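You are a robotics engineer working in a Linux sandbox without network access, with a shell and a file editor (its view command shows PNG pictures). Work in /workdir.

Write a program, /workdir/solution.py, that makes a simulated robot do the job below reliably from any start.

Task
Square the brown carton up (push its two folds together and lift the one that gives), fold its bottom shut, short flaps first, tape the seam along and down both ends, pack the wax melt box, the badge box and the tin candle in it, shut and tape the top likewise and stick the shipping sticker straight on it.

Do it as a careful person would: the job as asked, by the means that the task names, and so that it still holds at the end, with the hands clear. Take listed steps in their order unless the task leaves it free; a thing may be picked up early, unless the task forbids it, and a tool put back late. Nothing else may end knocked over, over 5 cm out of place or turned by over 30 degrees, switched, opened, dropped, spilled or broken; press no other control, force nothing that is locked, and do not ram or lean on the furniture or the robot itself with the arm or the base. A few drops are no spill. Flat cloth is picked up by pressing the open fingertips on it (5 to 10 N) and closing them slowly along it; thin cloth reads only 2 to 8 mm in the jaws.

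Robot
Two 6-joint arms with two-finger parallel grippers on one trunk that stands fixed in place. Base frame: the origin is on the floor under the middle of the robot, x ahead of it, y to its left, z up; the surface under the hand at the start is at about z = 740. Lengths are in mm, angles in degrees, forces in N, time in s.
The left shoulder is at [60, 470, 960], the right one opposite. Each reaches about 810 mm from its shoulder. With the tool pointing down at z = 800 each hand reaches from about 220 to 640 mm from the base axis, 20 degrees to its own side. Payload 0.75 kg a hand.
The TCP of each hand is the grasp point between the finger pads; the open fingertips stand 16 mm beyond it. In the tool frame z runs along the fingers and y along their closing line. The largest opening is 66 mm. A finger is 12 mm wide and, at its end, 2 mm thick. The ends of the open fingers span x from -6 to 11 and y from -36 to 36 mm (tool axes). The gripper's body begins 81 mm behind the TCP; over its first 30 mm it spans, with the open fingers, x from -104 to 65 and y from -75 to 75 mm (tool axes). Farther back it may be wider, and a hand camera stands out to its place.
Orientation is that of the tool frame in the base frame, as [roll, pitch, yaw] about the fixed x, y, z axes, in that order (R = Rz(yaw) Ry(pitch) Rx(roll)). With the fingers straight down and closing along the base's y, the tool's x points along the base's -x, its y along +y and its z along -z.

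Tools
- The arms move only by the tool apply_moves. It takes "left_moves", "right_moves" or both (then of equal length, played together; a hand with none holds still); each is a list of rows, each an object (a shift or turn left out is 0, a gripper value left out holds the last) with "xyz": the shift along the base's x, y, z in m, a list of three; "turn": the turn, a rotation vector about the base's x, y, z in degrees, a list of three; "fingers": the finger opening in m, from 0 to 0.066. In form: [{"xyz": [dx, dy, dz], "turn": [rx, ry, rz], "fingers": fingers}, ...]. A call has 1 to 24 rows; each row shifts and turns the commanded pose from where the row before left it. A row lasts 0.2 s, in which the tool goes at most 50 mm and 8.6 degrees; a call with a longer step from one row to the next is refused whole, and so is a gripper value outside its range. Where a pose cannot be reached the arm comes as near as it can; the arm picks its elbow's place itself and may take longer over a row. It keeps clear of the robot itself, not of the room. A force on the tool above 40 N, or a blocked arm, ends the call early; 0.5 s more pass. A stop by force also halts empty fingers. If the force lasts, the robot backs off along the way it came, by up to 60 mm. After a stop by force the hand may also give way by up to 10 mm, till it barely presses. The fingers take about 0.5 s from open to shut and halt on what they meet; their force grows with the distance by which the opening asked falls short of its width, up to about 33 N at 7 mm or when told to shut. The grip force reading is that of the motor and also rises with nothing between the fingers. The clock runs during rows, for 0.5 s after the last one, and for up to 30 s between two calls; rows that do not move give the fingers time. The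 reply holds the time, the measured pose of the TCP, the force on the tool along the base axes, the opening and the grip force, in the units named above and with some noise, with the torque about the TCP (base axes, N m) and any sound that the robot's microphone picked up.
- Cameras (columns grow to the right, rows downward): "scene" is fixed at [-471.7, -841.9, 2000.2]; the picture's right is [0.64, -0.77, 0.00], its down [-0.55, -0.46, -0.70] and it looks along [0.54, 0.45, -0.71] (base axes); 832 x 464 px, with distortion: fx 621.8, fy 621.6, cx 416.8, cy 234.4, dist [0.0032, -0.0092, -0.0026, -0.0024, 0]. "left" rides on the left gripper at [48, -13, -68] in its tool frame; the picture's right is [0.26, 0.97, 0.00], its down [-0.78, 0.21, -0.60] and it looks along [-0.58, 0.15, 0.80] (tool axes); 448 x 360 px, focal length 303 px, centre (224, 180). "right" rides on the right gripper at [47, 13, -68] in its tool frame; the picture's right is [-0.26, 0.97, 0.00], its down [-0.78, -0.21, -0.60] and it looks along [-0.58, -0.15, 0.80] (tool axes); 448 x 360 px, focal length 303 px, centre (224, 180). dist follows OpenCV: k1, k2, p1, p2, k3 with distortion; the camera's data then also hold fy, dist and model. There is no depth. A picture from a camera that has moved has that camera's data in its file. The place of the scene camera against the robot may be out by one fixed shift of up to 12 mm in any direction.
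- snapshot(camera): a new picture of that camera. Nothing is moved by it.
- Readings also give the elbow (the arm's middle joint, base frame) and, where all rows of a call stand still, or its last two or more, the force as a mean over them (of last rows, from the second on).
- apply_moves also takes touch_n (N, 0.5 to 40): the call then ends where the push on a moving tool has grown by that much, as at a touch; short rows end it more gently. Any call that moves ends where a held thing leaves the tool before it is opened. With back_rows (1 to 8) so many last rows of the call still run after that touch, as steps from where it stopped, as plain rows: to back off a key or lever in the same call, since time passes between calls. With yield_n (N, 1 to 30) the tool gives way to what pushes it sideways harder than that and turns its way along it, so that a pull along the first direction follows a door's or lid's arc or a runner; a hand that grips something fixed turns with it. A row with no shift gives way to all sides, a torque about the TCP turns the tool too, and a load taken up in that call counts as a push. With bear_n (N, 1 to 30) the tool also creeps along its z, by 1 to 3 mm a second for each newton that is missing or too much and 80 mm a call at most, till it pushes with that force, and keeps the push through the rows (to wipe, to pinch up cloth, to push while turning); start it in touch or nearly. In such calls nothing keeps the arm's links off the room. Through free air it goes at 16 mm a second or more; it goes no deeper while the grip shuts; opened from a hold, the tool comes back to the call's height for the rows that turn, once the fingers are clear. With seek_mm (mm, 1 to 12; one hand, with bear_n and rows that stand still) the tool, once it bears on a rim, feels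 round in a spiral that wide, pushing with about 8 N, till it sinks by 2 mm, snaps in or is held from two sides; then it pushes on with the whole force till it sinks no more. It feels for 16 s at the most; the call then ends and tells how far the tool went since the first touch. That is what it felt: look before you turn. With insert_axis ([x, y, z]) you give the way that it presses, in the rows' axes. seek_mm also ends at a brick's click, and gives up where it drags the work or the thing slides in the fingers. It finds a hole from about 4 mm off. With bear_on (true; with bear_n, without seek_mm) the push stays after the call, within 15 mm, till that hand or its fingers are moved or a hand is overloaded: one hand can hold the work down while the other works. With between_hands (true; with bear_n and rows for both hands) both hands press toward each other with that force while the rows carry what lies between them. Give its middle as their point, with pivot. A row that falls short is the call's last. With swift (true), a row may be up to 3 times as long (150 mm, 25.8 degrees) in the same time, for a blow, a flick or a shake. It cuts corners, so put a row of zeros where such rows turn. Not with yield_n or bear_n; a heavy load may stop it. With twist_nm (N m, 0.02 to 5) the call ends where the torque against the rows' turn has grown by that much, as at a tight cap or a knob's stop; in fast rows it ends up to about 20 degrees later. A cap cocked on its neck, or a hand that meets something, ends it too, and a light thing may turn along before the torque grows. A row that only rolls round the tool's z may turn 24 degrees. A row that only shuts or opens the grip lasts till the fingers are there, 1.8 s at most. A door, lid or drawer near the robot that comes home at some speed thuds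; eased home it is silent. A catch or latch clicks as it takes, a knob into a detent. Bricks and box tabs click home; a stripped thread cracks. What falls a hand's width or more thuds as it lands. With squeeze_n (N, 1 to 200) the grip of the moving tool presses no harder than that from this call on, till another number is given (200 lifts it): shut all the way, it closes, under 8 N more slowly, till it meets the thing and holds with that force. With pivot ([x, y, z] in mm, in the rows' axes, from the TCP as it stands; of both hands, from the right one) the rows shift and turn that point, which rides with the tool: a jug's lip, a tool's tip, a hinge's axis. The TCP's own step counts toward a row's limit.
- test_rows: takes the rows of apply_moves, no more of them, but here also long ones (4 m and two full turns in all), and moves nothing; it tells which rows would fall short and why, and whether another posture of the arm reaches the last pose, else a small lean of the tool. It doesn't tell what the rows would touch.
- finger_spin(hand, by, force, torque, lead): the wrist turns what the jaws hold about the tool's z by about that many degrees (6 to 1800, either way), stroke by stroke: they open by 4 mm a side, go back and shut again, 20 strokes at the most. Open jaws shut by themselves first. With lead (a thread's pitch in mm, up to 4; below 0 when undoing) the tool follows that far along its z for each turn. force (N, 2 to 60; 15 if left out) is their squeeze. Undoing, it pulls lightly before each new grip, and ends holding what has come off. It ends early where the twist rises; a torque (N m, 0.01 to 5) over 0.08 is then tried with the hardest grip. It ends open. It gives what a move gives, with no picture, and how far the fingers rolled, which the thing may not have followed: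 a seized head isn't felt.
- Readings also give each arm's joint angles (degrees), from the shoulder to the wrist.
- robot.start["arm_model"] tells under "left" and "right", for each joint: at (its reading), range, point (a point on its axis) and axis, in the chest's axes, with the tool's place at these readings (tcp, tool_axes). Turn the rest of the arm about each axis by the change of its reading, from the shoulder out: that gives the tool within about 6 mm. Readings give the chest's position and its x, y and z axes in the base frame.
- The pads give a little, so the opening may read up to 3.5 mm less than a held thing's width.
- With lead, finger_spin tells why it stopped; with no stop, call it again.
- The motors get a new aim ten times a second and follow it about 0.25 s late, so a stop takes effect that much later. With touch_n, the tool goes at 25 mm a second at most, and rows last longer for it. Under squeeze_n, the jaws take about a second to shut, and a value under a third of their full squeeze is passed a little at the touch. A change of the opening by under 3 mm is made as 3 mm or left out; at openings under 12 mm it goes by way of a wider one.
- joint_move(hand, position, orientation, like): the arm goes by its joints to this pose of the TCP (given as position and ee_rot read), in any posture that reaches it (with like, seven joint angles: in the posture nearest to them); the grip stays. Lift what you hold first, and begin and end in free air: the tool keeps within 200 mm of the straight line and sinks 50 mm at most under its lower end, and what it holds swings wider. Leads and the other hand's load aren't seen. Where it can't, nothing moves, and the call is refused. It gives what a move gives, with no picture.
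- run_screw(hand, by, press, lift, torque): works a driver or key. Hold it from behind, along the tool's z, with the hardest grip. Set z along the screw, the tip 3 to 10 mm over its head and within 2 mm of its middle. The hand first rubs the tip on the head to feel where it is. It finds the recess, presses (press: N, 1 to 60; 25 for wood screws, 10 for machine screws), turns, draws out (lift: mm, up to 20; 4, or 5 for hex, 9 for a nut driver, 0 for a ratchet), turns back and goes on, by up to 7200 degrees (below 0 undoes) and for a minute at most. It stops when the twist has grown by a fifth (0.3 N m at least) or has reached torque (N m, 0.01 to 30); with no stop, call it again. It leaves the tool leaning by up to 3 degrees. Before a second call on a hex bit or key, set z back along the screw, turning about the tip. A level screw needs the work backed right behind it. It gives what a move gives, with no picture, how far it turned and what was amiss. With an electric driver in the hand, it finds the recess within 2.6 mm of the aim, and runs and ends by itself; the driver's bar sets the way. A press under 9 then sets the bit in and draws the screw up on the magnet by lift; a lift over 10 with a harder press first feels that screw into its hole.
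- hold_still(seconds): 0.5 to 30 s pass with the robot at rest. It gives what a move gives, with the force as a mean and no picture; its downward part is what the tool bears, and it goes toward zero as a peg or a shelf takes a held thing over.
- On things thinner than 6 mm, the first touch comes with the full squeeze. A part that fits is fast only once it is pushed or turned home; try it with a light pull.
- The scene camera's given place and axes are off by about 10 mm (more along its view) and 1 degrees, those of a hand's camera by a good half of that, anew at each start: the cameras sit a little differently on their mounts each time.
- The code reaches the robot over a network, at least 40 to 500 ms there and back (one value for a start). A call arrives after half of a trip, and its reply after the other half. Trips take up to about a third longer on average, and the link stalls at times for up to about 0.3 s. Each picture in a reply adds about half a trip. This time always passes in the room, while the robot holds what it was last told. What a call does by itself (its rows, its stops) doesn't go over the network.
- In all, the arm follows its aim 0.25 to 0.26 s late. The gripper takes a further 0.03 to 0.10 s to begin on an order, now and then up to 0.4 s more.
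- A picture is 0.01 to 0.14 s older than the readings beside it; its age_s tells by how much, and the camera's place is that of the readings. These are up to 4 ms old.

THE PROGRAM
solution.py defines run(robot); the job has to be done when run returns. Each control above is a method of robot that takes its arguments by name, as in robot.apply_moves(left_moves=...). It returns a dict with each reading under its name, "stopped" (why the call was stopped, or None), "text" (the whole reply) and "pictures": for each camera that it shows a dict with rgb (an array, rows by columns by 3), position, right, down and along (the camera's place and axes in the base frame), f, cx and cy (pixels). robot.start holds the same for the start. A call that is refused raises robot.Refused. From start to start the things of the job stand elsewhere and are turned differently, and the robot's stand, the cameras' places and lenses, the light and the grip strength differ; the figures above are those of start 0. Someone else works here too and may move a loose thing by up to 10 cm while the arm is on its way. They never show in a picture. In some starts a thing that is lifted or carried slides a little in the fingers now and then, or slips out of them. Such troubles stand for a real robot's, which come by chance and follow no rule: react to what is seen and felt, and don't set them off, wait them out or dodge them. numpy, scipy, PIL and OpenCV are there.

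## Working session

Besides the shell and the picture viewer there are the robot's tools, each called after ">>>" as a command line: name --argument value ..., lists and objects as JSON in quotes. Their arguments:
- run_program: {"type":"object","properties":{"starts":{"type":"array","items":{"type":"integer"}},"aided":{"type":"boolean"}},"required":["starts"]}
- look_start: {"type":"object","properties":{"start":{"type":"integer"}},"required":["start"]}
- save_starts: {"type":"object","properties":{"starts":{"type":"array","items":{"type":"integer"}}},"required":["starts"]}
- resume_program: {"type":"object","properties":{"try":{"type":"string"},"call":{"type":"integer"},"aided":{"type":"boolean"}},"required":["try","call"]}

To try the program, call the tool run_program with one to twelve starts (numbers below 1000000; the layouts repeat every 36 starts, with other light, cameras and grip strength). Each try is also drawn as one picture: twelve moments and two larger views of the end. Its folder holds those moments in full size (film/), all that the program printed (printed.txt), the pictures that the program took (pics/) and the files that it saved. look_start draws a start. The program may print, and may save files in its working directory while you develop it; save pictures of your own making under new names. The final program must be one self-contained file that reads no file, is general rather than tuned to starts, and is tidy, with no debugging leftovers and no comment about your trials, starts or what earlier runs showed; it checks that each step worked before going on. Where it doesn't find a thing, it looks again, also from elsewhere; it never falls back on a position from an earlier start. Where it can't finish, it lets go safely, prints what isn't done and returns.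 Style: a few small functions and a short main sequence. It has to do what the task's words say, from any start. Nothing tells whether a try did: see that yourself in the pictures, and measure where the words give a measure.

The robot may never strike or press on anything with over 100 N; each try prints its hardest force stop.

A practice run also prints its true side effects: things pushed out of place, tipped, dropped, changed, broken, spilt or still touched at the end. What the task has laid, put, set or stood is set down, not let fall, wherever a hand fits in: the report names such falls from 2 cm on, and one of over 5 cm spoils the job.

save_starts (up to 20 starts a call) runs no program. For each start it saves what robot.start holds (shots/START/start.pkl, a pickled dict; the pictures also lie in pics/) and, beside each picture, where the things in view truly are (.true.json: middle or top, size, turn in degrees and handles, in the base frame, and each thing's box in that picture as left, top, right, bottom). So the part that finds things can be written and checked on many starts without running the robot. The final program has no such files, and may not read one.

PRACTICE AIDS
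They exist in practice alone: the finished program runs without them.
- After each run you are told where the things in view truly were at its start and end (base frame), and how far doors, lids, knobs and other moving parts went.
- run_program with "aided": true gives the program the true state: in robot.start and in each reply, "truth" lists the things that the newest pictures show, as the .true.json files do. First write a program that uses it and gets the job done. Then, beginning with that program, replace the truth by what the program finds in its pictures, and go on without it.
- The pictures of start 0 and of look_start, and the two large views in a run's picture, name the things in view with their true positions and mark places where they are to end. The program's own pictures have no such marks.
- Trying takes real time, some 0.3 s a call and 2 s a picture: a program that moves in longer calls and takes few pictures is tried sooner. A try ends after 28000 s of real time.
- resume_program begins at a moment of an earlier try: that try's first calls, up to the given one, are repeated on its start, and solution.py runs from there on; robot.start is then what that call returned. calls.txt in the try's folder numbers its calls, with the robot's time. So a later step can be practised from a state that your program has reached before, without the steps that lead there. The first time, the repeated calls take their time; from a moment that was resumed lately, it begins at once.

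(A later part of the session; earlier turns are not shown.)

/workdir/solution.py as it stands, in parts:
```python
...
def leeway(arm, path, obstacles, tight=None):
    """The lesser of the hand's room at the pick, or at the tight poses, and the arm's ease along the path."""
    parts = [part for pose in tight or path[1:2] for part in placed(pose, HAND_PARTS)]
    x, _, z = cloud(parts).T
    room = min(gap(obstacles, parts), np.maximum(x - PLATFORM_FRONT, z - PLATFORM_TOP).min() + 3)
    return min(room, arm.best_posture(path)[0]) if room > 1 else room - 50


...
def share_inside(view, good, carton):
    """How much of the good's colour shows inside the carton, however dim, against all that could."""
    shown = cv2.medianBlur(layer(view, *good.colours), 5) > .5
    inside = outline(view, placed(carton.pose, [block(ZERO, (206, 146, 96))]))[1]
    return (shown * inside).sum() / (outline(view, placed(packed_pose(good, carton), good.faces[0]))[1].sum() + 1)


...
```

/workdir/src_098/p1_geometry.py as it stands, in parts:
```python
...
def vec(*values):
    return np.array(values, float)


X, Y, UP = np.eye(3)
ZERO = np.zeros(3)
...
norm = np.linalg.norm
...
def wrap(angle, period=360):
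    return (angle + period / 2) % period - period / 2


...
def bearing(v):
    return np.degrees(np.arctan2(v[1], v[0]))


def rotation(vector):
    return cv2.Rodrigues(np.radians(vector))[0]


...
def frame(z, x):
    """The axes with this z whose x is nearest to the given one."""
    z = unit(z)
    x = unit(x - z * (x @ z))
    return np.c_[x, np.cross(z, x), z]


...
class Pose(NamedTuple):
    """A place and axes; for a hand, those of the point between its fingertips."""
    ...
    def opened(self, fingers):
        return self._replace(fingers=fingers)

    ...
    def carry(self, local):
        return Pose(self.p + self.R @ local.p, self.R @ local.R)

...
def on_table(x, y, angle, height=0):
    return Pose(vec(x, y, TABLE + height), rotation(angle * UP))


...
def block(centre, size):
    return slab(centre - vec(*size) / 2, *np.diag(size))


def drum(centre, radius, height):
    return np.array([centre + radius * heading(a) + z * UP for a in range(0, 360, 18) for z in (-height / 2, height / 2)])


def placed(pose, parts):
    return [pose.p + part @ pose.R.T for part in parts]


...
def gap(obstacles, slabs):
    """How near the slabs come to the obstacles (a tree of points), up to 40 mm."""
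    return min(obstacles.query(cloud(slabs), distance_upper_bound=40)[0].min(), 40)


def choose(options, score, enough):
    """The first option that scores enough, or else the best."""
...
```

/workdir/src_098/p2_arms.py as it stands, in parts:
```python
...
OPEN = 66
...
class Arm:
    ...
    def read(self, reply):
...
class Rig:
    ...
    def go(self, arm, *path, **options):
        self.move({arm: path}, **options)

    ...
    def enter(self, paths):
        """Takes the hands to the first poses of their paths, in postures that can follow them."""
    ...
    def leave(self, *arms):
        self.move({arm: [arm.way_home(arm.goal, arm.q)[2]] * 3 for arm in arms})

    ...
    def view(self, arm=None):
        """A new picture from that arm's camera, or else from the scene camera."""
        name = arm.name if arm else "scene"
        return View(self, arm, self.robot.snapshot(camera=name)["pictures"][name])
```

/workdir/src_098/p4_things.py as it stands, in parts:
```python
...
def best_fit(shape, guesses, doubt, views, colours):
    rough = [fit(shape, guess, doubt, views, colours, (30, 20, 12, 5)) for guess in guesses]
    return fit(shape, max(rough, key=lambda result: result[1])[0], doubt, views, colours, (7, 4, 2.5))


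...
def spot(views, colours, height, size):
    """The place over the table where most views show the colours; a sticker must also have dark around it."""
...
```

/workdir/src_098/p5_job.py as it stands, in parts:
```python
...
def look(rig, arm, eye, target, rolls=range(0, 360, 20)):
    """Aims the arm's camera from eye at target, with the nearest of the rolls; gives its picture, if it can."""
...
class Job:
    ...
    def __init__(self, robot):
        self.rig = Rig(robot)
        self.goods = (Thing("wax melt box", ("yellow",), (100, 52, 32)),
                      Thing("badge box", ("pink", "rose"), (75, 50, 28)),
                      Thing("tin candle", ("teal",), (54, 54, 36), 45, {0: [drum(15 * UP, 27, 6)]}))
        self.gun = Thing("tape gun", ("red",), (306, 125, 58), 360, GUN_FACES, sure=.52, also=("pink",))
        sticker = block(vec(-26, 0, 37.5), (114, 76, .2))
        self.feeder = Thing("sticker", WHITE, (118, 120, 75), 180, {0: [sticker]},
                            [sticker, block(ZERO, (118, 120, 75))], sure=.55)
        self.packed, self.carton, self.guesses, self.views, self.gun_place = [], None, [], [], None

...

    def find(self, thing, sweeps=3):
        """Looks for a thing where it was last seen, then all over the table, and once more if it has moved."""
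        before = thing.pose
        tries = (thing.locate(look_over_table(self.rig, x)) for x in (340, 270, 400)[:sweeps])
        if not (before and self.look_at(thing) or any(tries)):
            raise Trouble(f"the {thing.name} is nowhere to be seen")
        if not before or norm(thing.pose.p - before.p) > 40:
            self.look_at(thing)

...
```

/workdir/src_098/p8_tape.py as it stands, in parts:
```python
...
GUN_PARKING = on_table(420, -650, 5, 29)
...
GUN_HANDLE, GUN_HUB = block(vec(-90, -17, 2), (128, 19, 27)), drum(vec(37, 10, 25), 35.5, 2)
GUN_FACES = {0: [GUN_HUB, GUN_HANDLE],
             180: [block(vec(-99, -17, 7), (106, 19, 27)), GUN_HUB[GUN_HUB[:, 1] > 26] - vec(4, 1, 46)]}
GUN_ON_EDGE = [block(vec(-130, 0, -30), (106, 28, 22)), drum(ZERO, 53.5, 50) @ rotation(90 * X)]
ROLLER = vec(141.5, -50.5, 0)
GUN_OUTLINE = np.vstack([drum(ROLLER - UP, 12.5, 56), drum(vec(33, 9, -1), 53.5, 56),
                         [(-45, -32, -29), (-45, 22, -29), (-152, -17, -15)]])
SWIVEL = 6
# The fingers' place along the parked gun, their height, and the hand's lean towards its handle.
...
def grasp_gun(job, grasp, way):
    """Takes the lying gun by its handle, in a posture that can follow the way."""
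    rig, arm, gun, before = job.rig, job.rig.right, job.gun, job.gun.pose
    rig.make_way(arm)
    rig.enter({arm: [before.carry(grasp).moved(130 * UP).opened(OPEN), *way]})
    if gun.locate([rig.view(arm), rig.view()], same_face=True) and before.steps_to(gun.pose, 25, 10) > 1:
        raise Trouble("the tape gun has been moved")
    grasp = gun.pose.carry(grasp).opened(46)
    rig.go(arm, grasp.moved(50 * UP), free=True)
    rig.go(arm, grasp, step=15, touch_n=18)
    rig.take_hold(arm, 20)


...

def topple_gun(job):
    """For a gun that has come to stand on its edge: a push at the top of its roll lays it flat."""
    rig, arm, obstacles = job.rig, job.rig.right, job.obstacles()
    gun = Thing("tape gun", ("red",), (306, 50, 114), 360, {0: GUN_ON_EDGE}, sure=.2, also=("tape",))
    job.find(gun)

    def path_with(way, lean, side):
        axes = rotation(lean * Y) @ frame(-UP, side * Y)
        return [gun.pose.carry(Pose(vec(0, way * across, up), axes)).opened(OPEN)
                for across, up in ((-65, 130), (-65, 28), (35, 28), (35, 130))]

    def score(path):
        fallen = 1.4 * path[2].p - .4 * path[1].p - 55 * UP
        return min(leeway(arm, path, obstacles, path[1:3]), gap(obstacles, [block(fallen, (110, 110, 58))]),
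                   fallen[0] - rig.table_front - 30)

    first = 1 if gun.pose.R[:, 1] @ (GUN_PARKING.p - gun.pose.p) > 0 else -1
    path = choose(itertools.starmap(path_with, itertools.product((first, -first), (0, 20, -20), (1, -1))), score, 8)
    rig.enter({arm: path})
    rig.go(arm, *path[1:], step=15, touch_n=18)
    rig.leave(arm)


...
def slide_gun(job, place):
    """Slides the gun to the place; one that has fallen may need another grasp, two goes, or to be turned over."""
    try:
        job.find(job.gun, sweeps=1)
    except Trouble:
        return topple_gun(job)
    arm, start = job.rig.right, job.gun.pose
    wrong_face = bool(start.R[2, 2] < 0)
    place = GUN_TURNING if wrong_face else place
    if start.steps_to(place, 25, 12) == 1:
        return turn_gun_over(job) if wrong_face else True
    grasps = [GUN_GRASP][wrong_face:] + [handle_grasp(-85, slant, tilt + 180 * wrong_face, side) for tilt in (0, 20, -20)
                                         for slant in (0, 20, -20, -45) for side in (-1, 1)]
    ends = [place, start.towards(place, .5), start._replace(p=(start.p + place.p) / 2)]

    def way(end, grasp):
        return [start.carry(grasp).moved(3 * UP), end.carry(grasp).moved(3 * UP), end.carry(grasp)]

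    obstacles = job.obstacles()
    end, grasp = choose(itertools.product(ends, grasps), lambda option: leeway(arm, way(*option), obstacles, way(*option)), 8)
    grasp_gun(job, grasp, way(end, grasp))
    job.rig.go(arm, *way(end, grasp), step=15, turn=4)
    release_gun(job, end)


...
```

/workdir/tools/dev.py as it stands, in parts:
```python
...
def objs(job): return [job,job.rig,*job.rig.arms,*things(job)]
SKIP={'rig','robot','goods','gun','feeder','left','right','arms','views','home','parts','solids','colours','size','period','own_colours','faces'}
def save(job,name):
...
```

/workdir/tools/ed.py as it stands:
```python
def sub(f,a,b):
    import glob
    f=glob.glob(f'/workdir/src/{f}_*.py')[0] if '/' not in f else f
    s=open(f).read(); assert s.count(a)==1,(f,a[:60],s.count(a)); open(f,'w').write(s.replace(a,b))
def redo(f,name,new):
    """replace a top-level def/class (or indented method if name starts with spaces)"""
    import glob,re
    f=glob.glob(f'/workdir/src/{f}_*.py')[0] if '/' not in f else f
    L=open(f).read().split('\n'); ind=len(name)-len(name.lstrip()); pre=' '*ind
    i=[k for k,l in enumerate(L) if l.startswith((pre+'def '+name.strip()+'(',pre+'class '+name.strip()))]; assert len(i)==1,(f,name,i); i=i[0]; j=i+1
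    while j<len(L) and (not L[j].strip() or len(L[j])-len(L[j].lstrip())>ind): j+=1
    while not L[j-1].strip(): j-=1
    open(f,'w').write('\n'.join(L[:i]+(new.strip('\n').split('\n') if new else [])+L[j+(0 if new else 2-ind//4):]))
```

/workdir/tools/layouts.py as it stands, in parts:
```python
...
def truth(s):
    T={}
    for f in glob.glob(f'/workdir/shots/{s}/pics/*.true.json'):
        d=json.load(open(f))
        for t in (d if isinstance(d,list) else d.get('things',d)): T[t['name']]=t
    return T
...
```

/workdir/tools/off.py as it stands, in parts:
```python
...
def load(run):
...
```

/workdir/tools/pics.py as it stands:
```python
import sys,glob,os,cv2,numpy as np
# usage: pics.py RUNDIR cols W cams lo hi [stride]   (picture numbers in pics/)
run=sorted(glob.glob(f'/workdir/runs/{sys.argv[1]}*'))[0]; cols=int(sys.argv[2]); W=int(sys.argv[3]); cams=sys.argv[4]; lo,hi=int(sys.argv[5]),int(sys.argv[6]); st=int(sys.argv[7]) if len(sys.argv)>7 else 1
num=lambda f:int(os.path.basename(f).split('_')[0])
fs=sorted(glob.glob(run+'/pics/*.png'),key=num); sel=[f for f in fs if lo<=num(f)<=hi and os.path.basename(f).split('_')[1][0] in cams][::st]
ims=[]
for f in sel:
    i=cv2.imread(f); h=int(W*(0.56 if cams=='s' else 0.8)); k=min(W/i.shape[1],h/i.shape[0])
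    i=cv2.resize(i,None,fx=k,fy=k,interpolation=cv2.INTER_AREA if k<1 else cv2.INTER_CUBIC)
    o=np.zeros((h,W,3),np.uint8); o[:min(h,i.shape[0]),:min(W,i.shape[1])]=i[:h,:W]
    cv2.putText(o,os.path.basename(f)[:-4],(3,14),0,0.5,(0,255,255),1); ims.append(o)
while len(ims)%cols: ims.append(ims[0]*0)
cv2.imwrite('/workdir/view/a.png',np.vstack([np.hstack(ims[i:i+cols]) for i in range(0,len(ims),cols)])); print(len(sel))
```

View /workdir/view/a.png

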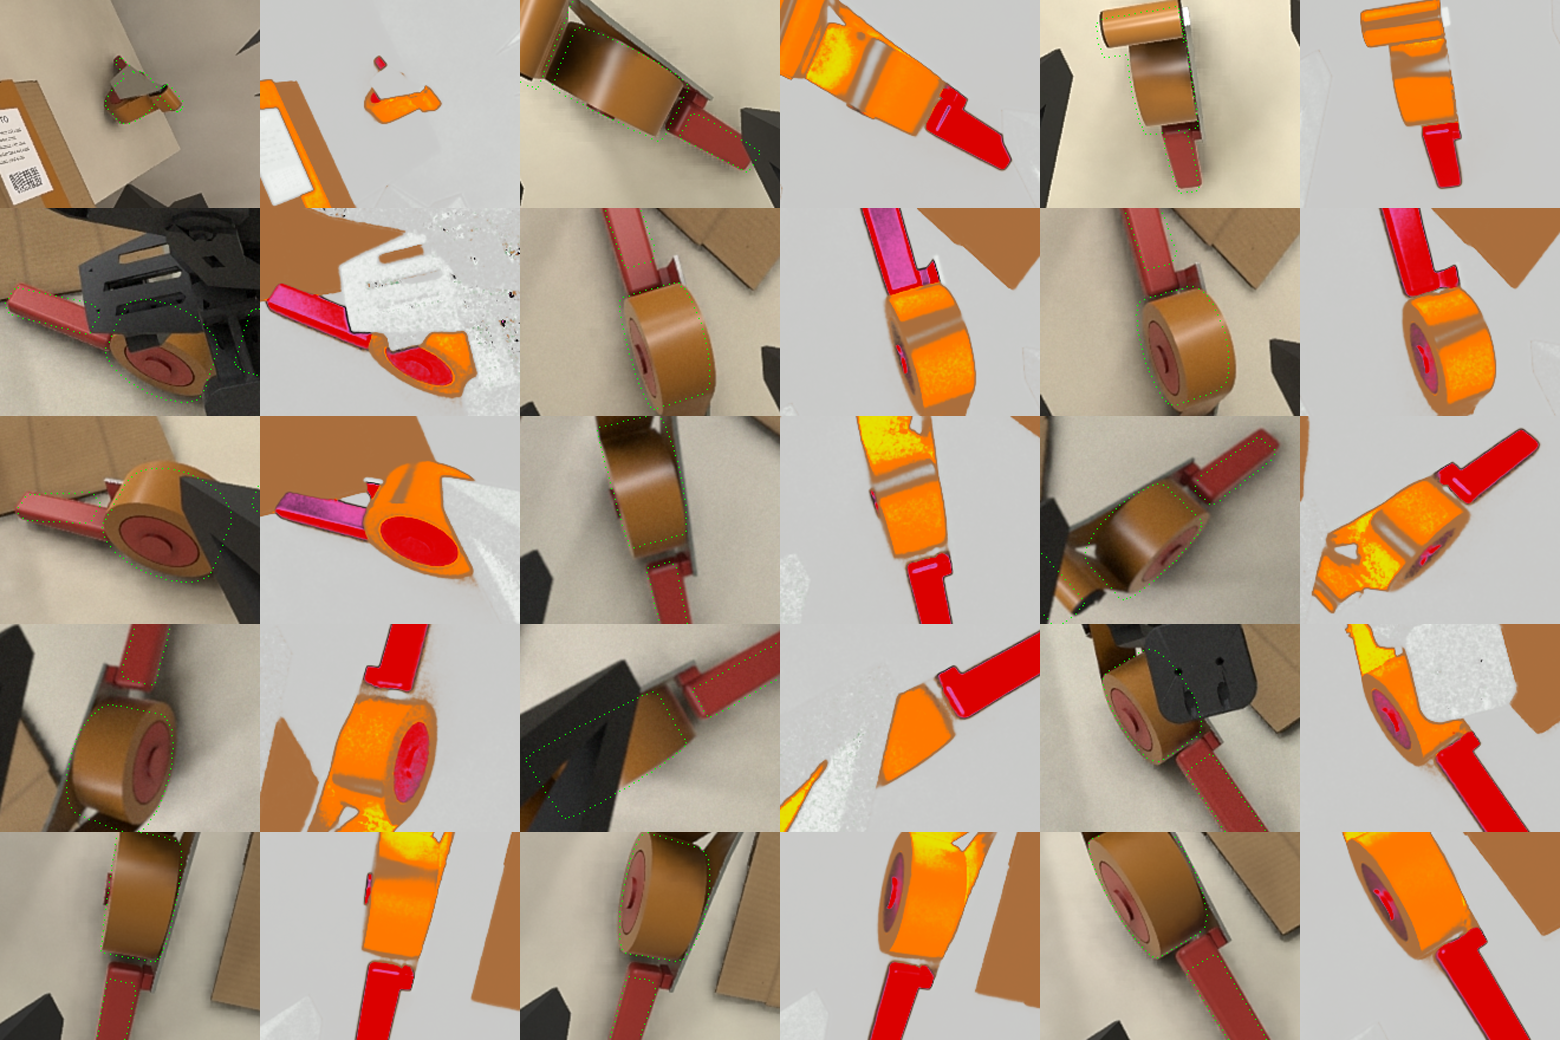

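```bash
cd /workdir && cat > tools/g2.py <<'EOF'
exec(open('/workdir/tools/off.py').read())
from multiprocessing import Pool
ROLL=drum(vec(33,9,0),53.5,50); ROLLERP=drum(ROLLER,12.5,52); HANDLE=block(vec(-99,-17,2),(110,19,27))
RED=('red','pink'); ALL=RED+('tape','card','yellow')
ST={'ly':(Pose(29*UP,np.eye(3)),GUN_FACES[0],RED),'fl':(Pose(29*UP,rotation(180*X)),GUN_FACES[180],RED),
    'up':(Pose(vec(0,0,49.5),rotation(-21.6*Y)@rotation(-90*X)),[HANDLE,ROLL,ROLLERP],ALL),
    'dn':(Pose(vec(0,0,50),rotation(-6*Y)@rotation(90*X)),[HANDLE,ROLL,ROLLERP],ALL)}
def stance(t):
    if t['tilt']<20: return 'ly'
    if t['tilt']>160: return 'fl'
    return 'up' if t['handles'][0][2]-t['centre'][2]>-21 else 'dn'
def work(run):
    out=[]
    rig,V,T=load(run); D=pickle.load(open(glob.glob(f'/workdir/runs/{run}*')[0]+'/shots.pkl','rb'))
    for a,m in zip(rig.arms,D.get('fingers') or [None]*2): a.finger_mask=None if m is None else np.float32(np.unpackbits(m).reshape(360,448))
    G=[];g=[]
    for v in V:
        g.append(v)
        if v.arm is None: G.append(g); g=[]
    seen=set()
    for g in G:
        t=None
        for v in g: t=v.truth.get('red tape gun') or t
        if not t or t['centre'][2]>800 or len(g)>5 or any(k in g[-1].by for k in('see_hold','carton','approach','carry','lay_st')): continue
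        s=stance(t); key=(s,len(g),tuple(np.round(g[0].camera.p/80)),tuple(np.round(np.array(t['centre'])/50)))
        if key in seen or sum(k[0]==s for k in seen)>=(2 if s=='ly' else 5): continue
        seen.add(key); h=np.array(t['handles'][0])-t['centre']; a=bearing(-h)+{'ly':-11,'fl':11}.get(s,0); line=f"{run} {g[0].n} n={len(g)} {g[-1].by[:9]:9s} true {s}"
        for k,(rest,parts,cols) in ST.items():
            mark=placed(rest,parts)[0]; centre=spot(g,('red',),mark[:,2].max()-5,125); t0=time.time()
            n,q=best_fit(lambda n:placed(on_table(*n).carry(rest),parts),[(*(centre-rotation(b*UP)@mark.mean(0))[:2],b) for b in range(-180,180,30)],(30,30,30),g,cols)
            line+=f" | {k} {q:.2f} ({norm(n[:2]-t['centre'][:2]):3.0f},{wrap(n[2]-a):4.0f})"
        out.append(line)
    return out
with Pool(6) as p:
    for o in p.imap(work,sys.argv[1:]): print('\n'.join(o))
EOF
nproc; time python3 tools/g2.py 092_start23 089_start36 089_start38 088_start24 094_start34 096_start19 097_start376 2>&1 | tail -70
```

```text
2
092_start23 38 n=2 look_at<f true ly | ly 0.86 (  5,  -0) | fl 0.19 ( 79,-149) | up 0.10 ( 78,-168) | dn 0.11 ( 70,-172)
092_start23 42 n=2 grasp_gun true ly | ly 0.89 (  3,  -0) | fl 0.20 (100, -96) | up 0.20 ( 59,-180) | dn 0.18 ( 62,-180)
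092_start23 1414 n=2 look_at<f true up | ly 0.00 (354,  52) | fl 0.00 (459,  52) | up 0.00 (466,  52) | dn 0.00 (467,  52)
092_start23 1451 n=2 look_at<f true up | ly 0.09 (116, -14) | fl 0.32 ( 54, -17) | up 0.56 (  3,  -1) | dn 0.16 (115, 179)
092_start23 1454 n=5 look_over true up | ly 0.05 (114, -67) | fl 0.36 (176, 161) | up 0.63 (  3,   0) | dn 0.40 ( 11,  -1)
092_start23 1472 n=2 look_at<f true up | ly 0.09 ( 97, -15) | fl 0.28 (205,-170) | up 0.79 (  6,  -0) | dn 0.31 ( 24,  -2)
092_start23 1479 n=2 look_at<f true fl | ly 0.12 ( 38, 163) | fl 0.61 (  4,   1) | up 0.28 ( 15, -15) | dn 0.16 (  8,  -7)
092_start23 1486 n=2 grasp_gun true fl | ly 0.06 ( 60, 173) | fl 0.87 (  5,  -1) | up 0.40 (  7,  -3) | dn 0.50 (  5,  -7)
092_start23 1496 n=2 look_at<f true fl | ly 0.10 ( 45, 160) | fl 0.68 (  6,  -1) | up 0.19 ( 13, -11) | dn 0.18 ( 12, -13)
092_start23 1500 n=2 grasp_gun true fl | ly 0.08 ( 81, 144) | fl 0.85 (  6,  -1) | up 0.38 (  6,  -4) | dn 0.62 (  2,  -8)
089_start36 42 n=2 look_at<f true ly | ly 0.89 (  4,   1) | fl 0.15 ( 72,-154) | up 0.10 ( 97, 119) | dn 0.08 ( 84, 125)
089_start36 46 n=2 grasp_gun true ly | ly 0.92 (  3,   1) | fl 0.21 ( 73,-141) | up 0.26 (110,  54) | dn 0.10 (142,  71)
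089_start36 71 n=2 look_at<f true fl | ly 0.10 ( 66, 164) | fl 0.66 (  2,   2) | up 0.24 (202,-175) | dn 0.25 (202,-179)
089_start36 74 n=2 look_at<f true fl | ly 0.08 (116,   9) | fl 0.58 (  4,   3) | up 0.58 (211,-174) | dn 0.61 (213,-179)
089_start36 78 n=2 grasp_gun true fl | ly 0.08 ( 60, 159) | fl 0.88 (  1,   1) | up 0.32 ( 13,  -3) | dn 0.51 ( 12,  -4)
089_start36 88 n=2 look_at<f true fl | ly 0.11 ( 64, 165) | fl 0.68 (  3,   1) | up 0.20 (  7,  -9) | dn 0.14 ( 28, -19)
089_start36 92 n=2 grasp_gun true fl | ly 0.05 ( 89, 118) | fl 0.86 (  3,   1) | up 0.54 ( 12,  -7) | dn 0.61 ( 11,  -5)
089_start36 118 n=2 look_at<f true dn | ly 0.12 ( 46, 177) | fl 0.46 (194,-177) | up 0.27 ( 10,   1) | dn 0.56 (  6,  -0)
089_start36 121 n=5 look_over true dn | ly 0.14 ( 17, 156) | fl 0.34 ( 27,  13) | up 0.31 (  9,   3) | dn 0.49 (  4,  -1)
089_start36 130 n=5 look_over true dn | ly 0.12 ( 19, 155) | fl 0.34 ( 31,  16) | up 0.32 (  5,   4) | dn 0.56 (  5,  -1)
089_start36 139 n=5 look_at<f true dn | ly 0.09 ( 92, -26) | fl 0.37 (194,-174) | up 0.31 ( 34,   1) | dn 0.53 (  4,   0)
089_start38 42 n=2 look_at<f true ly | ly 0.80 (  6,   1) | fl 0.18 ( 70,-147) | up 0.13 (115,  67) | dn 0.14 (112,  73)
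089_start38 46 n=2 grasp_gun true ly | ly 0.89 (  9,   1) | fl 0.18 (109,  75) | up 0.20 ( 59,-178) | dn 0.09 (117,  87)
089_start38 72 n=2 look_at<f true fl | ly 0.10 (115, -19) | fl 0.69 ( 10,   3) | up 0.13 (173,-173) | dn 0.14 (184,-178)
089_start38 75 n=2 look_at<f true fl | ly 0.11 ( 39, 154) | fl 0.60 ( 12,   1) | up 0.14 ( 12, -14) | dn 0.17 (224,-180)
089_start38 79 n=2 grasp_gun true fl | ly 0.07 ( 59,-171) | fl 0.88 (  7,   1) | up 0.65 ( 23,  -0) | dn 0.55 ( 11,  -6)
089_start38 89 n=2 look_at<f true fl | ly 0.11 ( 45, 160) | fl 0.64 ( 14,   3) | up 0.19 ( 12, -12) | dn 0.18 (212,-179)
089_start38 93 n=2 grasp_gun true fl | ly 0.08 (112,  97) | fl 0.85 ( 13,   1) | up 0.51 ( 18,  -8) | dn 0.53 ( 19,  -6)
089_start38 119 n=2 look_at<f true up | ly 0.13 ( 81,  84) | fl 0.32 (  2,   9) | up 0.60 ( 11,   1) | dn 0.54 (  8,  -1)
089_start38 122 n=5 look_over true up | ly 0.10 (108, -34) | fl 0.21 (196, 170) | up 0.53 ( 10,   1) | dn 0.53 (  6,  -1)
089_start38 131 n=5 look_over true up | ly 0.11 (107, -35) | fl 0.34 (197, 169) | up 0.56 ( 11,   2) | dn 0.38 (  7,   1)
088_start24 176 n=2 find<slid true ly | ly 0.35 ( 23, 138) | fl 0.51 ( 52,  -3) | up 0.24 ( 58, -17) | dn 0.19 (  8,   8)
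088_start24 179 n=5 look_over true ly | ly 0.81 (  3,  -0) | fl 0.20 ( 90,-160) | up 0.25 (151, -49) | dn 0.11 (106, -65)
088_start24 215 n=2 find<slid true fl | ly 0.10 ( 37, 149) | fl 0.76 (  1,  -2) | up 0.14 ( 20, -21) | dn 0.15 (193, 173)
088_start24 219 n=2 grasp_gun true fl | ly 0.12 ( 91, 136) | fl 0.88 (189, 179) | up 0.17 ( 19,  -2) | dn 0.56 (182, 173)
088_start24 234 n=2 find<slid true fl | ly 0.06 ( 47, 133) | fl 0.71 (  4,  -1) | up 0.18 ( 16,   1) | dn 0.20 ( 17,   0)
088_start24 238 n=2 grasp_gun true fl | ly 0.07 ( 52, 157) | fl 0.87 (  3,  -0) | up 0.34 ( 20,  -1) | dn 0.58 ( 13,  -5)
088_start24 249 n=2 find<slid true fl | ly 0.08 ( 37, 160) | fl 0.56 (  5,   0) | up 0.18 (  5, -10) | dn 0.16 (  3, -10)
088_start24 367 n=2 find<slid true up | ly 0.13 ( 97, -33) | fl 0.35 ( 52, -16) | up 0.74 (  3,   1) | dn 0.51 (  6,  -0)
088_start24 370 n=5 look_over true up | ly 0.17 ( 99, -32) | fl 0.35 (171, 173) | up 0.71 (  2,   1) | dn 0.59 (  5,  -1)
088_start24 379 n=5 look_over true up | ly 0.17 ( 99, -35) | fl 0.43 (186, 179) | up 0.72 (  1,   1) | dn 0.64 (  4,   0)
088_start24 388 n=5 find<slid true up | ly 0.12 ( 98, -33) | fl 0.26 ( 36,  -7) | up 0.68 (  4,  -1) | dn 0.45 (  6,  -4)
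094_start34 42 n=2 look_at<f true ly | ly 0.88 (  4,  -0) | fl 0.13 (106,  79) | up 0.10 (126,  38) | dn 0.10 (124,  82)
094_start34 46 n=2 grasp_gun true ly | ly 0.89 (  4,   0) | fl 0.22 (109,  78) | up 0.12 (131,  64) | dn 0.13 (129,  77)
094_start34 711 n=4 look_at<f true fl | ly 0.09 ( 89, 150) | fl 0.73 (198, 177) | up 0.56 (208, 165) | dn 0.44 (194, 173)
094_start34 736 n=2 look_at<f true fl | ly 0.13 ( 88, 136) | fl 0.81 (  3,  -3) | up 0.65 (193, 164) | dn 0.56 (194, 172)
094_start34 773 n=2 look_at<f true fl | ly 0.11 ( 46, 138) | fl 0.60 (  6,   1) | up 0.12 ( 18,  -2) | dn 0.15 (194, 179)
094_start34 776 n=2 look_at<f true fl | ly 0.12 (119,   1) | fl 0.66 (  7,   0) | up 0.17 (190, 171) | dn 0.20 (193, 176)
094_start34 780 n=2 grasp_gun true fl | ly 0.08 ( 50, 132) | fl 0.83 (  4,   0) | up 0.28 ( 19,  -0) | dn 0.34 ( 24,  -0)
096_start19 42 n=2 look_at<f true ly | ly 0.81 (  6,  -0) | fl 0.15 (141, 113) | up 0.18 (112,  88) | dn 0.19 (108,  90)
096_start19 46 n=2 grasp_gun true ly | ly 0.91 (  7,  -0) | fl 0.17 (114, 125) | up 0.19 ( 62,-180) | dn 0.16 ( 40,-178)
096_start19 382 n=2 look_at<f true fl | ly 0.10 (626,  81) | fl 0.34 (482, 119) | up 0.42 (619, -17) | dn 0.44 (531, 139)
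096_start19 385 n=2 look_at<f true fl | ly 0.11 ( 36, 145) | fl 0.62 ( 10,   2) | up 0.19 (205,-173) | dn 0.21 (206,-178)
096_start19 392 n=2 grasp_gun true fl | ly 0.10 ( 73,-157) | fl 0.85 (  8,  -1) | up 0.29 ( 20,  -8) | dn 0.39 (  8,  -7)
096_start19 402 n=2 look_at<f true fl | ly 0.10 ( 53, 163) | fl 0.70 (  6,  -0) | up 0.18 (  8, -11) | dn 0.17 (194,-179)
096_start19 406 n=2 grasp_gun true fl | ly 0.10 ( 69,-173) | fl 0.86 (  9,  -1) | up 0.51 (  1,  -9) | dn 0.54 (  6,  -8)
097_start376 44 n=2 look_at<f true ly | ly 0.88 (  3,   2) | fl 0.25 ( 39,-156) | up 0.10 ( 75,-165) | dn 0.11 ( 53, 179)
097_start376 48 n=2 grasp_gun true ly | ly 0.91 (  2,   1) | fl 0.20 ( 54,-158) | up 0.14 ( 55,-179) | dn 0.14 ( 51,-180)
097_start376 269 n=2 look_at<f true fl | ly 0.09 ( 40, 136) | fl 0.72 (  4,   0) | up 0.15 ( 17,   2) | dn 0.19 (192, 179)
097_start376 272 n=2 look_at<f true fl | ly 0.09 ( 47, 152) | fl 0.52 (  7,   2) | up 0.08 (210,-178) | dn 0.12 (190, 178)
097_start376 276 n=2 grasp_gun true fl | ly 0.12 ( 40, 143) | fl 0.78 (  4,   1) | up 0.31 ( 45,  -3) | dn 0.31 ( 16,  -1)
097_start376 286 n=2 look_at<f true fl | ly 0.14 ( 42, 162) | fl 0.71 (  7,   4) | up 0.19 ( 27, -19) | dn 0.21 (197,-176)
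097_start376 290 n=2 grasp_gun true fl | ly 0.10 ( 45, 161) | fl 0.85 (  1,  -0) | up 0.25 ( 34, -21) | dn 0.31 ( 30,   5)
real	1m36.182s
user	3m6.045s
sys	0m2.434s
```

```bash
cd /workdir && python3 - <<'EOF'
# compact timeline: long apply_moves runs
L=[l.split() for l in open('runs/098_start1001/calls.txt')]
s=''.join(l[3][0] for l in L); import re
for m in re.finditer(r'[ah]{5,}',s):
    if 380<m.start()<1650: print(f"{m.start()+1}-{m.end()}({int(float(L[m.start()][1]))}s,{m.end()-m.start()})",end=' ')
EOF
python3 tools/pics.py 098_start1001 9 170 r 745 1660 3
```

```text
484-493(723s,10) 522-531(770s,10) 557-566(816s,10) 617-627(902s,11) 644-653(939s,10) 679-693(983s,15) 719-728(1038s,10) 912-921(1320s,10) 941-950(1359s,10) 970-980(1400s,11) 1000-1013(1439s,14) 1033-1043(1482s,11) 1069-1078(1533s,10) 1101-1110(1573s,10) 1133-1142(1613s,10) 1168-1177(1656s,10) 1200-1209(1696s,10) 1235-1244(1739s,10) 1270-1279(1782s,10) 1305-1314(1824s,10) 1340-1353(1867s,14) 1379-1388(1914s,10) 1414-1423(1956s,10) 1480-1489(2045s,10) 1593-1600(2213s,8) 1608-1613(2239s,6) 1618-1693(2265s,76) 59
```

View /workdir/view/a.png

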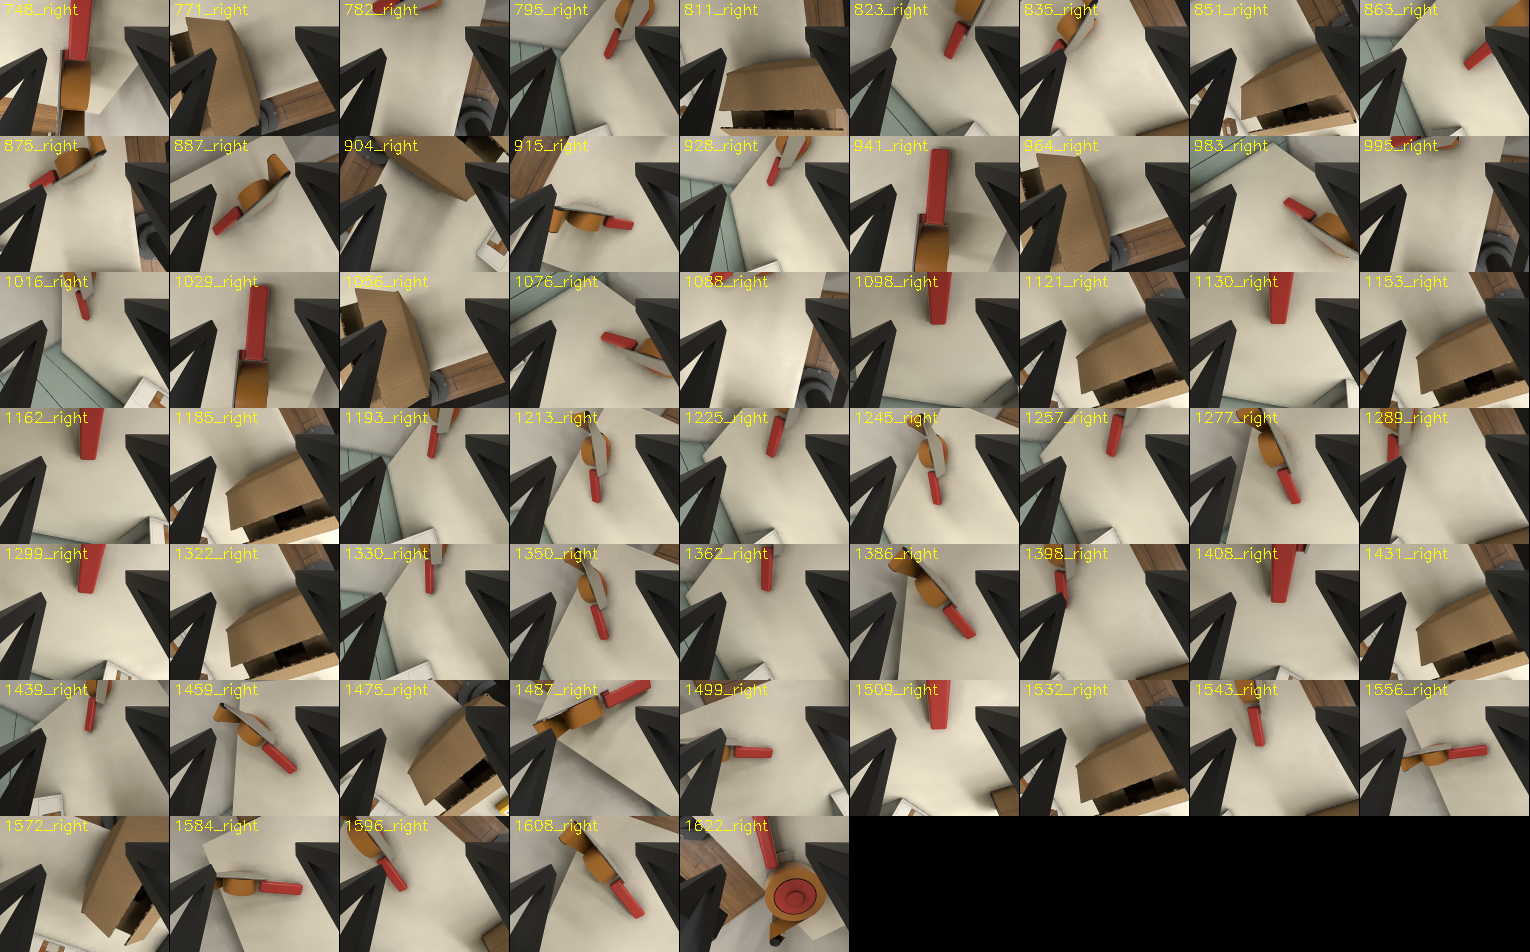

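```bash
cd /workdir && grep -n "faces\|same_face\|\.lying(\|own_colours\|GUN_FACES\|GUN_ON_EDGE\|GUN_HUB\|sweeps" src/*.py tools/mock*.py tools/dev.py | cut -c1-150; python3 - <<'EOF'
exec(open('/workdir/tools/ed.py').read())
redo('p4','Thing','''
class Stance(NamedTuple):
    """A way for a thing to rest on the table, with the parts of it that then show the colours."""
    rest: Pose
    parts: list
    colours: tuple


class Thing:
    """A rigid thing on the table. The first of its stances is the proper one; it may fall into the others."""

    def __init__(self, name, colours, size, period=180, shown=None, solids=None, sure=.35, also=(), fallen=()):
        self.name, self.size, self.period, self.sure = name, vec(*size), period, sure
        self.own_colours, self.colours = colours, colours + also
        self.solids = solids or [block(ZERO, size)]
        self.stances = [Stance(Pose(size[2] / 2 * UP, np.eye(3)), shown or self.solids, self.colours), *fallen]
        self.pose = None

    @property
    def stance(self):
        return max(self.stances, key=lambda stance: stance.rest.R[2] @ self.pose.R[2])

    def lying(self, x, y, angle):
        return on_table(x, y, angle, self.size[2] / 2)

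    def locate(self, views, stances=None):
        """Fits the thing where it was last seen and, if that is doubtful, anywhere; tells whether it was found."""
        stances = stances or self.stances

        def fit_from(guesses, stance):
            numbers, quality = best_fit(lambda n: placed(on_table(*n).carry(stance.rest), stance.parts), guesses,
                                        (30, 30, 30), views, stance.colours)
            return on_table(*numbers).carry(stance.rest), quality

        def fits():
            if self.pose:
                yield fit_from([(*self.pose.p[:2], bearing(self.pose.R[:, 0]))], self.stance)
            for stance in stances:
                mark = placed(stance.rest, stance.parts)[0]
                centre = spot(views, self.own_colours, mark[:, 2].max() - 5, self.size[1])
                angles = np.arange(self.period // 30) * 30 - self.period / 2
                yield fit_from([(*(centre - rotation(a * UP) @ mark.mean(0))[:2], a) for a in angles], stance)

        pose, quality = choose(fits(), lambda result: result[1], .75 if len(stances) > 1 else max(.6, self.sure + .1))
        if quality > self.sure:
            self.pose = pose
        return quality > self.sure
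''')
sub('p5','''45, {0: [drum(15 * UP, 27, 6)]}))''','''45, [drum(15 * UP, 27, 6)]))''')
sub('p5','''Thing("tape gun", ("red",), (306, 125, 58), 360, GUN_FACES, sure=.52, also=("pink",))''','''Thing("tape gun", ("red",), (306, 125, 58), 360, [GUN_HUB, GUN_HANDLE], sure=.48, also=("pink",),
                         fallen=[WRONG_FACE, NOSE_UP, NOSE_DOWN])''')
sub('p5','''180, {0: [sticker]},
                            [sticker, block(ZERO, (118, 120, 75))], sure=.55)''','''180, [sticker], [sticker, block(ZERO, (118, 120, 75))], .55)''')
sub('p5','''def find(self, thing, sweeps=3):''','''def find(self, thing):''')
sub('p5','''for x in (340, 270, 400)[:sweeps])''','''for x in (340, 270, 400))''')
sub('p6','good.faces[0]','good.stance.parts')
sub('p8','''GUN_FACES = {0: [GUN_HUB, GUN_HANDLE],
             180: [block(vec(-99, -17, 7), (106, 19, 27)), GUN_HUB[GUN_HUB[:, 1] > 26] - vec(4, 1, 46)]}
GUN_ON_EDGE = [block(vec(-130, 0, -30), (106, 28, 22)), drum(ZERO, 53.5, 50) @ rotation(90 * X)]
ROLLER = vec(141.5, -50.5, 0)
GUN_OUTLINE = np.vstack([drum(ROLLER - UP, 12.5, 56), drum(vec(33, 9, -1), 53.5, 56),
                         [(-45, -32, -29), (-45, 22, -29), (-152, -17, -15)]])
''','''ROLL, ROLLER = vec(33, 9, 0), vec(141.5, -50.5, 0)
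GUN_OUTLINE = np.vstack([drum(ROLLER - UP, 12.5, 56), drum(ROLL - UP, 53.5, 56),
                         [(-45, -32, -29), (-45, 22, -29), (-152, -17, -15)]])
WRONG_FACE = Stance(Pose(29 * UP, rotation(180 * X)),
                    [block(vec(-99, -17, 7), (106, 19, 27)), GUN_HUB[GUN_HUB[:, 1] > 26] - vec(4, 1, 46)], ("red", "pink"))
NOSE_UP = Stance(Pose(49.5 * UP, rotation(-21.6 * Y) @ rotation(-90 * X)),
                 [block(vec(-99, -17, 2), (110, 19, 27)), drum(ROLL, 53.5, 50), drum(ROLLER, 12.5, 52)],
                 ("red", "pink", "tape", "yellow"))
NOSE_DOWN = NOSE_UP._replace(rest=Pose(50 * UP, rotation(-6 * Y) @ rotation(90 * X)))
''')
sub('p8','same_face=True','[gun.stance]')
redo('p8','topple_gun','''
def find_gun(job):
    """Tells how the gun rests; one that has fallen is looked at from three sides for that."""
    rig, gun = job.rig, job.gun
    job.find(gun)
    if gun.stance is not gun.stances[0]:
        inward = bearing(vec(330, -520, 0) - gun.pose.p)
        eyes = [on_table(*gun.pose.p[:2], inward + turn).carry(Pose(vec(190, 0, 370), np.eye(3))).p for turn in (-55, 0, 55)]
        gun.locate([view for eye in eyes for view in look(rig, rig.right, eye, gun.pose.p)] + [rig.view()])
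    return gun.stance


def topple_gun(job):
    """For a gun on its edge: a push at the top of its roll lays it flat, hub up if there is room on that side."""
    rig, arm, gun, obstacles = job.rig, job.rig.right, job.gun.pose, job.obstacles()
    roll = on_table(*(gun.p + gun.R @ ROLL)[:2], bearing(gun.R[:, 2]) + 90, 85)

    def path_with(way, lean, side):
        axes = rotation(lean * Y) @ frame(-UP, side * Y)
        return [roll.carry(Pose(vec(0, way * across, up), axes)).opened(OPEN)
                for across, up in ((-65, 100), (-65, 0), (35, 0), (35, 100))]

    def score(path):
        fallen = 1.4 * path[2].p - .4 * path[1].p - 55 * UP
        return min(leeway(arm, path, obstacles, path[1:3]), gap(obstacles, [block(fallen, (110, 110, 58))]),
                   fallen[0] - rig.table_front - 30, (200 - norm(fallen - GUN_PARKING.p)) / 2)

    path = choose(itertools.starmap(path_with, itertools.product((1, -1), (0, 20, -20), (1, -1))), score, 8)
    rig.enter({arm: path})
    rig.go(arm, *path[1:], step=15, touch_n=18)
    rig.leave(arm)
''')
sub('p8','''    try:
        job.find(job.gun, sweeps=1)
    except Trouble:
        return topple_gun(job)
    arm, start = job.rig.right, job.gun.pose
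    wrong_face = bool(start.R[2, 2] < 0)
''','''    stance = find_gun(job)
    if stance is NOSE_UP or stance is NOSE_DOWN:
        return topple_gun(job)
    arm, start, wrong_face = job.rig.right, job.gun.pose, stance is WRONG_FACE
''')
EOF
sed -i "s/^ST=.*/g=Thing('g',('red',),(306,125,58),360,[GUN_HUB,GUN_HANDLE],also=('pink',)); ST={'ly':g.stances[0],'fl':WRONG_FACE,'up':NOSE_UP,'dn':NOSE_DOWN}/; /^    'up':(Pose/d; /^    'dn':(Pose/d; s/^ROLL=drum.*//" tools/g2.py; sed -i "s/'faces'}/'faces','stances','sure'}/" tools/dev.py; python3 tools/g2.py 092_start23 089_start36 089_start38 088_start24 094_start34 096_start19 2>&1 | grep -v 'true ly' | grep -v grasp_gun | sed 's/ly 0[^|]*|//' | cut -c1-140
```

```text
src/p4_things.py:160:    def __init__(self, name, colours, size, period=180, faces=None, solids=None, sure=.35, also=()):
src/p4_things.py:162:        self.own_colours, self.colours = colours, colours + also
src/p4_things.py:164:        self.faces = faces or {0: self.solids}
src/p4_things.py:170:    def locate(self, views, same_face=False):
src/p4_things.py:175:            numbers, quality = best_fit(lambda n: placed(self.lying(*n, roll), self.faces[roll]), guesses, (30, 30, 30),
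src/p4_things.py:177:            return self.lying(*numbers, roll), quality
src/p4_things.py:182:            for roll in [face] if same_face else self.faces:
src/p4_things.py:183:                mark = self.faces[roll][0] @ rotation(roll * X).T
src/p4_things.py:184:                centre = spot(views, self.own_colours, self.size[2] / 2 + mark[:, 2].max() - 5, self.size[1])
src/p5_job.py:65:        self.gun = Thing("tape gun", ("red",), (306, 125, 58), 360, GUN_FACES, sure=.52, also=("pink",))
src/p5_job.py:94:    def find(self, thing, sweeps=3):
src/p5_job.py:97:        tries = (thing.locate(look_over_table(self.rig, x)) for x in (340, 270, 400)[:sweeps])
src/p6_goods.py:78:        ends = [good.lying(x, y, side) for x, y in sorted(places, key=lambda xy: norm(good.pose.p[:2] - xy))
src/p6_goods.py:87:            end = good.lying(x, y, bearing(good.pose.R[:, 0]) + turn)
src/p6_goods.py:112:    return (shown * inside).sum() / (outline(view, placed(packed_pose(good, carton), good.faces[0]))[1].sum() + 1)
src/p8_tape.py:8:GUN_HANDLE, GUN_HUB = block(vec(-90, -17, 2), (128, 19, 27)), drum(vec(37, 10, 25), 35.5, 2)
src/p8_tape.py:9:GUN_FACES = {0: [GUN_HUB, GUN_HANDLE],
src/p8_tape.py:10:             180: [block(vec(-99, -17, 7), (106, 19, 27)), GUN_HUB[GUN_HUB[:, 1] > 26] - vec(4, 1, 46)]}
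src/p8_tape.py:11:GUN_ON_EDGE = [block(vec(-130, 0, -30), (106, 28, 22)), drum(ZERO, 53.5, 50) @ rotation(90 * X)]
src/p8_tape.py:36:    if gun.locate([rig.view(arm), rig.view()], same_face=True) and before.steps_to(gun.pose, 25, 10) > 1:
src/p8_tape.py:60:    gun = Thing("tape gun", ("red",), (306, 50, 114), 360, {0: GUN_ON_EDGE}, sure=.2, also=("tape",))
src/p8_tape.py:93:        job.find(job.gun, sweeps=1)
tools/mock.py:59:        d=T.get(n) or dict(centre=(450,-620) if 'gun' in n else (240,420),yaw=0); t.pose=t.lying(*d['centre'][:2],d['yaw'])
tools/mock.py:60:    k=T['shipping sticker']; job.feeder.pose=job.feeder.lying(*(vec(*k['centre'])+26*heading(k['yaw']+90))[:2],k['yaw']+90); job.gun_
tools/mock_extra.py:55:        for t in (*job.goods,job.gun,job.feeder): t.pose=t.lying(*(vec(*t.pose.p[:2],bearing(t.pose.R[:,0]))+RNG.uniform(-1,1,3
tools/mock_far.py:8:        p=g.pose.p+rng.uniform(60,100)*heading(rng.uniform(0,360)); pose=g.lying(*p[:2],bearing(g.pose.R[:,0])+rng.uniform(-30,30)
tools/dev.py:140:SKIP={'rig','robot','goods','gun','feeder','left','right','arms','views','home','parts','solids','colours','size','period','own_colou
092_start23 1414 n=2 look_at<f true up |  fl 0.00 (459,  52) | up 0.00 (466,  52) | dn 0.00 (467,  52)
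092_start23 1451 n=2 look_at<f true up |  fl 0.32 ( 54, -17) | up 0.44 ( 12,  -1) | dn 0.45 (190, 179)
092_start23 1454 n=5 look_over true up |  fl 0.36 (176, 161) | up 0.43 (  3,   0) | dn 0.27 ( 23,  -1)
092_start23 1472 n=2 look_at<f true up |  fl 0.28 (205,-170) | up 0.21 ( 24,   0) | dn 0.27 ( 23,  -0)
092_start23 1479 n=2 look_at<f true fl |  fl 0.61 (  4,   1) | up 0.25 ( 13, -14) | dn 0.18 ( 16, -17)
092_start23 1496 n=2 look_at<f true fl |  fl 0.68 (  6,  -1) | up 0.22 ( 21, -15) | dn 0.14 ( 23, -18)
089_start36 71 n=2 look_at<f true fl |  fl 0.66 (  2,   2) | up 0.21 (203,-176) | dn 0.23 (203, 180)
089_start36 74 n=2 look_at<f true fl |  fl 0.58 (  4,   3) | up 0.48 (212,-176) | dn 0.60 (211,-172)
089_start36 88 n=2 look_at<f true fl |  fl 0.68 (  3,   1) | up 0.20 ( 14, -13) | dn 0.15 ( 19, -16)
089_start36 118 n=2 look_at<f true dn |  fl 0.46 (194,-177) | up 0.40 ( 10,   3) | dn 0.59 ( 11,   2)
089_start36 121 n=5 look_over true dn |  fl 0.34 ( 27,  13) | up 0.18 ( 53,   7) | dn 0.25 ( 31,  -3)
089_start36 130 n=5 look_over true dn |  fl 0.34 ( 31,  16) | up 0.19 ( 42,   7) | dn 0.23 ( 56,   4)
089_start36 139 n=5 look_at<f true dn |  fl 0.37 (194,-174) | up 0.27 ( 30,   1) | dn 0.54 (  5,  -0)
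089_start38 72 n=2 look_at<f true fl |  fl 0.69 ( 10,   3) | up 0.21 (230, 172) | dn 0.10 (174,-177)
089_start38 75 n=2 look_at<f true fl |  fl 0.60 ( 12,   1) | up 0.13 ( 15, -10) | dn 0.16 (224, 178)
089_start38 89 n=2 look_at<f true fl |  fl 0.64 ( 14,   3) | up 0.19 ( 17, -15) | dn 0.16 (213, 179)
089_start38 119 n=2 look_at<f true up |  fl 0.32 (  2,   9) | up 0.58 ( 10,   0) | dn 0.50 (  7,   0)
089_start38 122 n=5 look_over true up |  fl 0.21 (196, 170) | up 0.39 (  7,   1) | dn 0.42 (  5,  -1)
089_start38 131 n=5 look_over true up |  fl 0.34 (197, 169) | up 0.34 ( 12,   3) | dn 0.29 (  6,  -2)
088_start24 215 n=2 find<slid true fl |  fl 0.76 (  1,  -2) | up 0.11 (  6, -14) | dn 0.16 (193, 173)
088_start24 234 n=2 find<slid true fl |  fl 0.71 (  4,  -1) | up 0.15 ( 11,  -1) | dn 0.15 (192,-177)
088_start24 249 n=2 find<slid true fl |  fl 0.56 (  5,   0) | up 0.17 (  3,  -9) | dn 0.16 (  2, -10)
088_start24 367 n=2 find<slid true up |  fl 0.35 ( 52, -16) | up 0.58 (  5,  -0) | dn 0.49 (  7,  -1)
088_start24 370 n=5 look_over true up |  fl 0.35 (171, 173) | up 0.59 (  4,   1) | dn 0.50 (  6,  -2)
088_start24 379 n=5 look_over true up |  fl 0.43 (186, 179) | up 0.44 ( 21,  -1) | dn 0.43 (  7,  -3)
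088_start24 388 n=5 find<slid true up |  fl 0.26 ( 36,  -7) | up 0.53 (  5,  -1) | dn 0.47 (  8,  -4)
094_start34 711 n=4 look_at<f true fl |  fl 0.73 (198, 177) | up 0.53 (206, 166) | dn 0.33 (195, 176)
094_start34 736 n=2 look_at<f true fl |  fl 0.81 (  3,  -3) | up 0.43 (192, 167) | dn 0.37 (194, 176)
094_start34 773 n=2 look_at<f true fl |  fl 0.60 (  6,   1) | up 0.11 (193,-176) | dn 0.14 (204, 178)
094_start34 776 n=2 look_at<f true fl |  fl 0.66 (  7,   0) | up 0.16 (192, 174) | dn 0.17 (194, 178)
096_start19 382 n=2 look_at<f true fl |  fl 0.34 (482, 119) | up 0.21 (497, 112) | dn 0.29 (480,  85)
096_start19 385 n=2 look_at<f true fl |  fl 0.62 ( 10,   2) | up 0.18 (206,-173) | dn 0.21 (206,-179)
096_start19 402 n=2 look_at<f true fl |  fl 0.70 (  6,  -0) | up 0.19 ( 16, -16) | dn 0.16 (195, 179)
```

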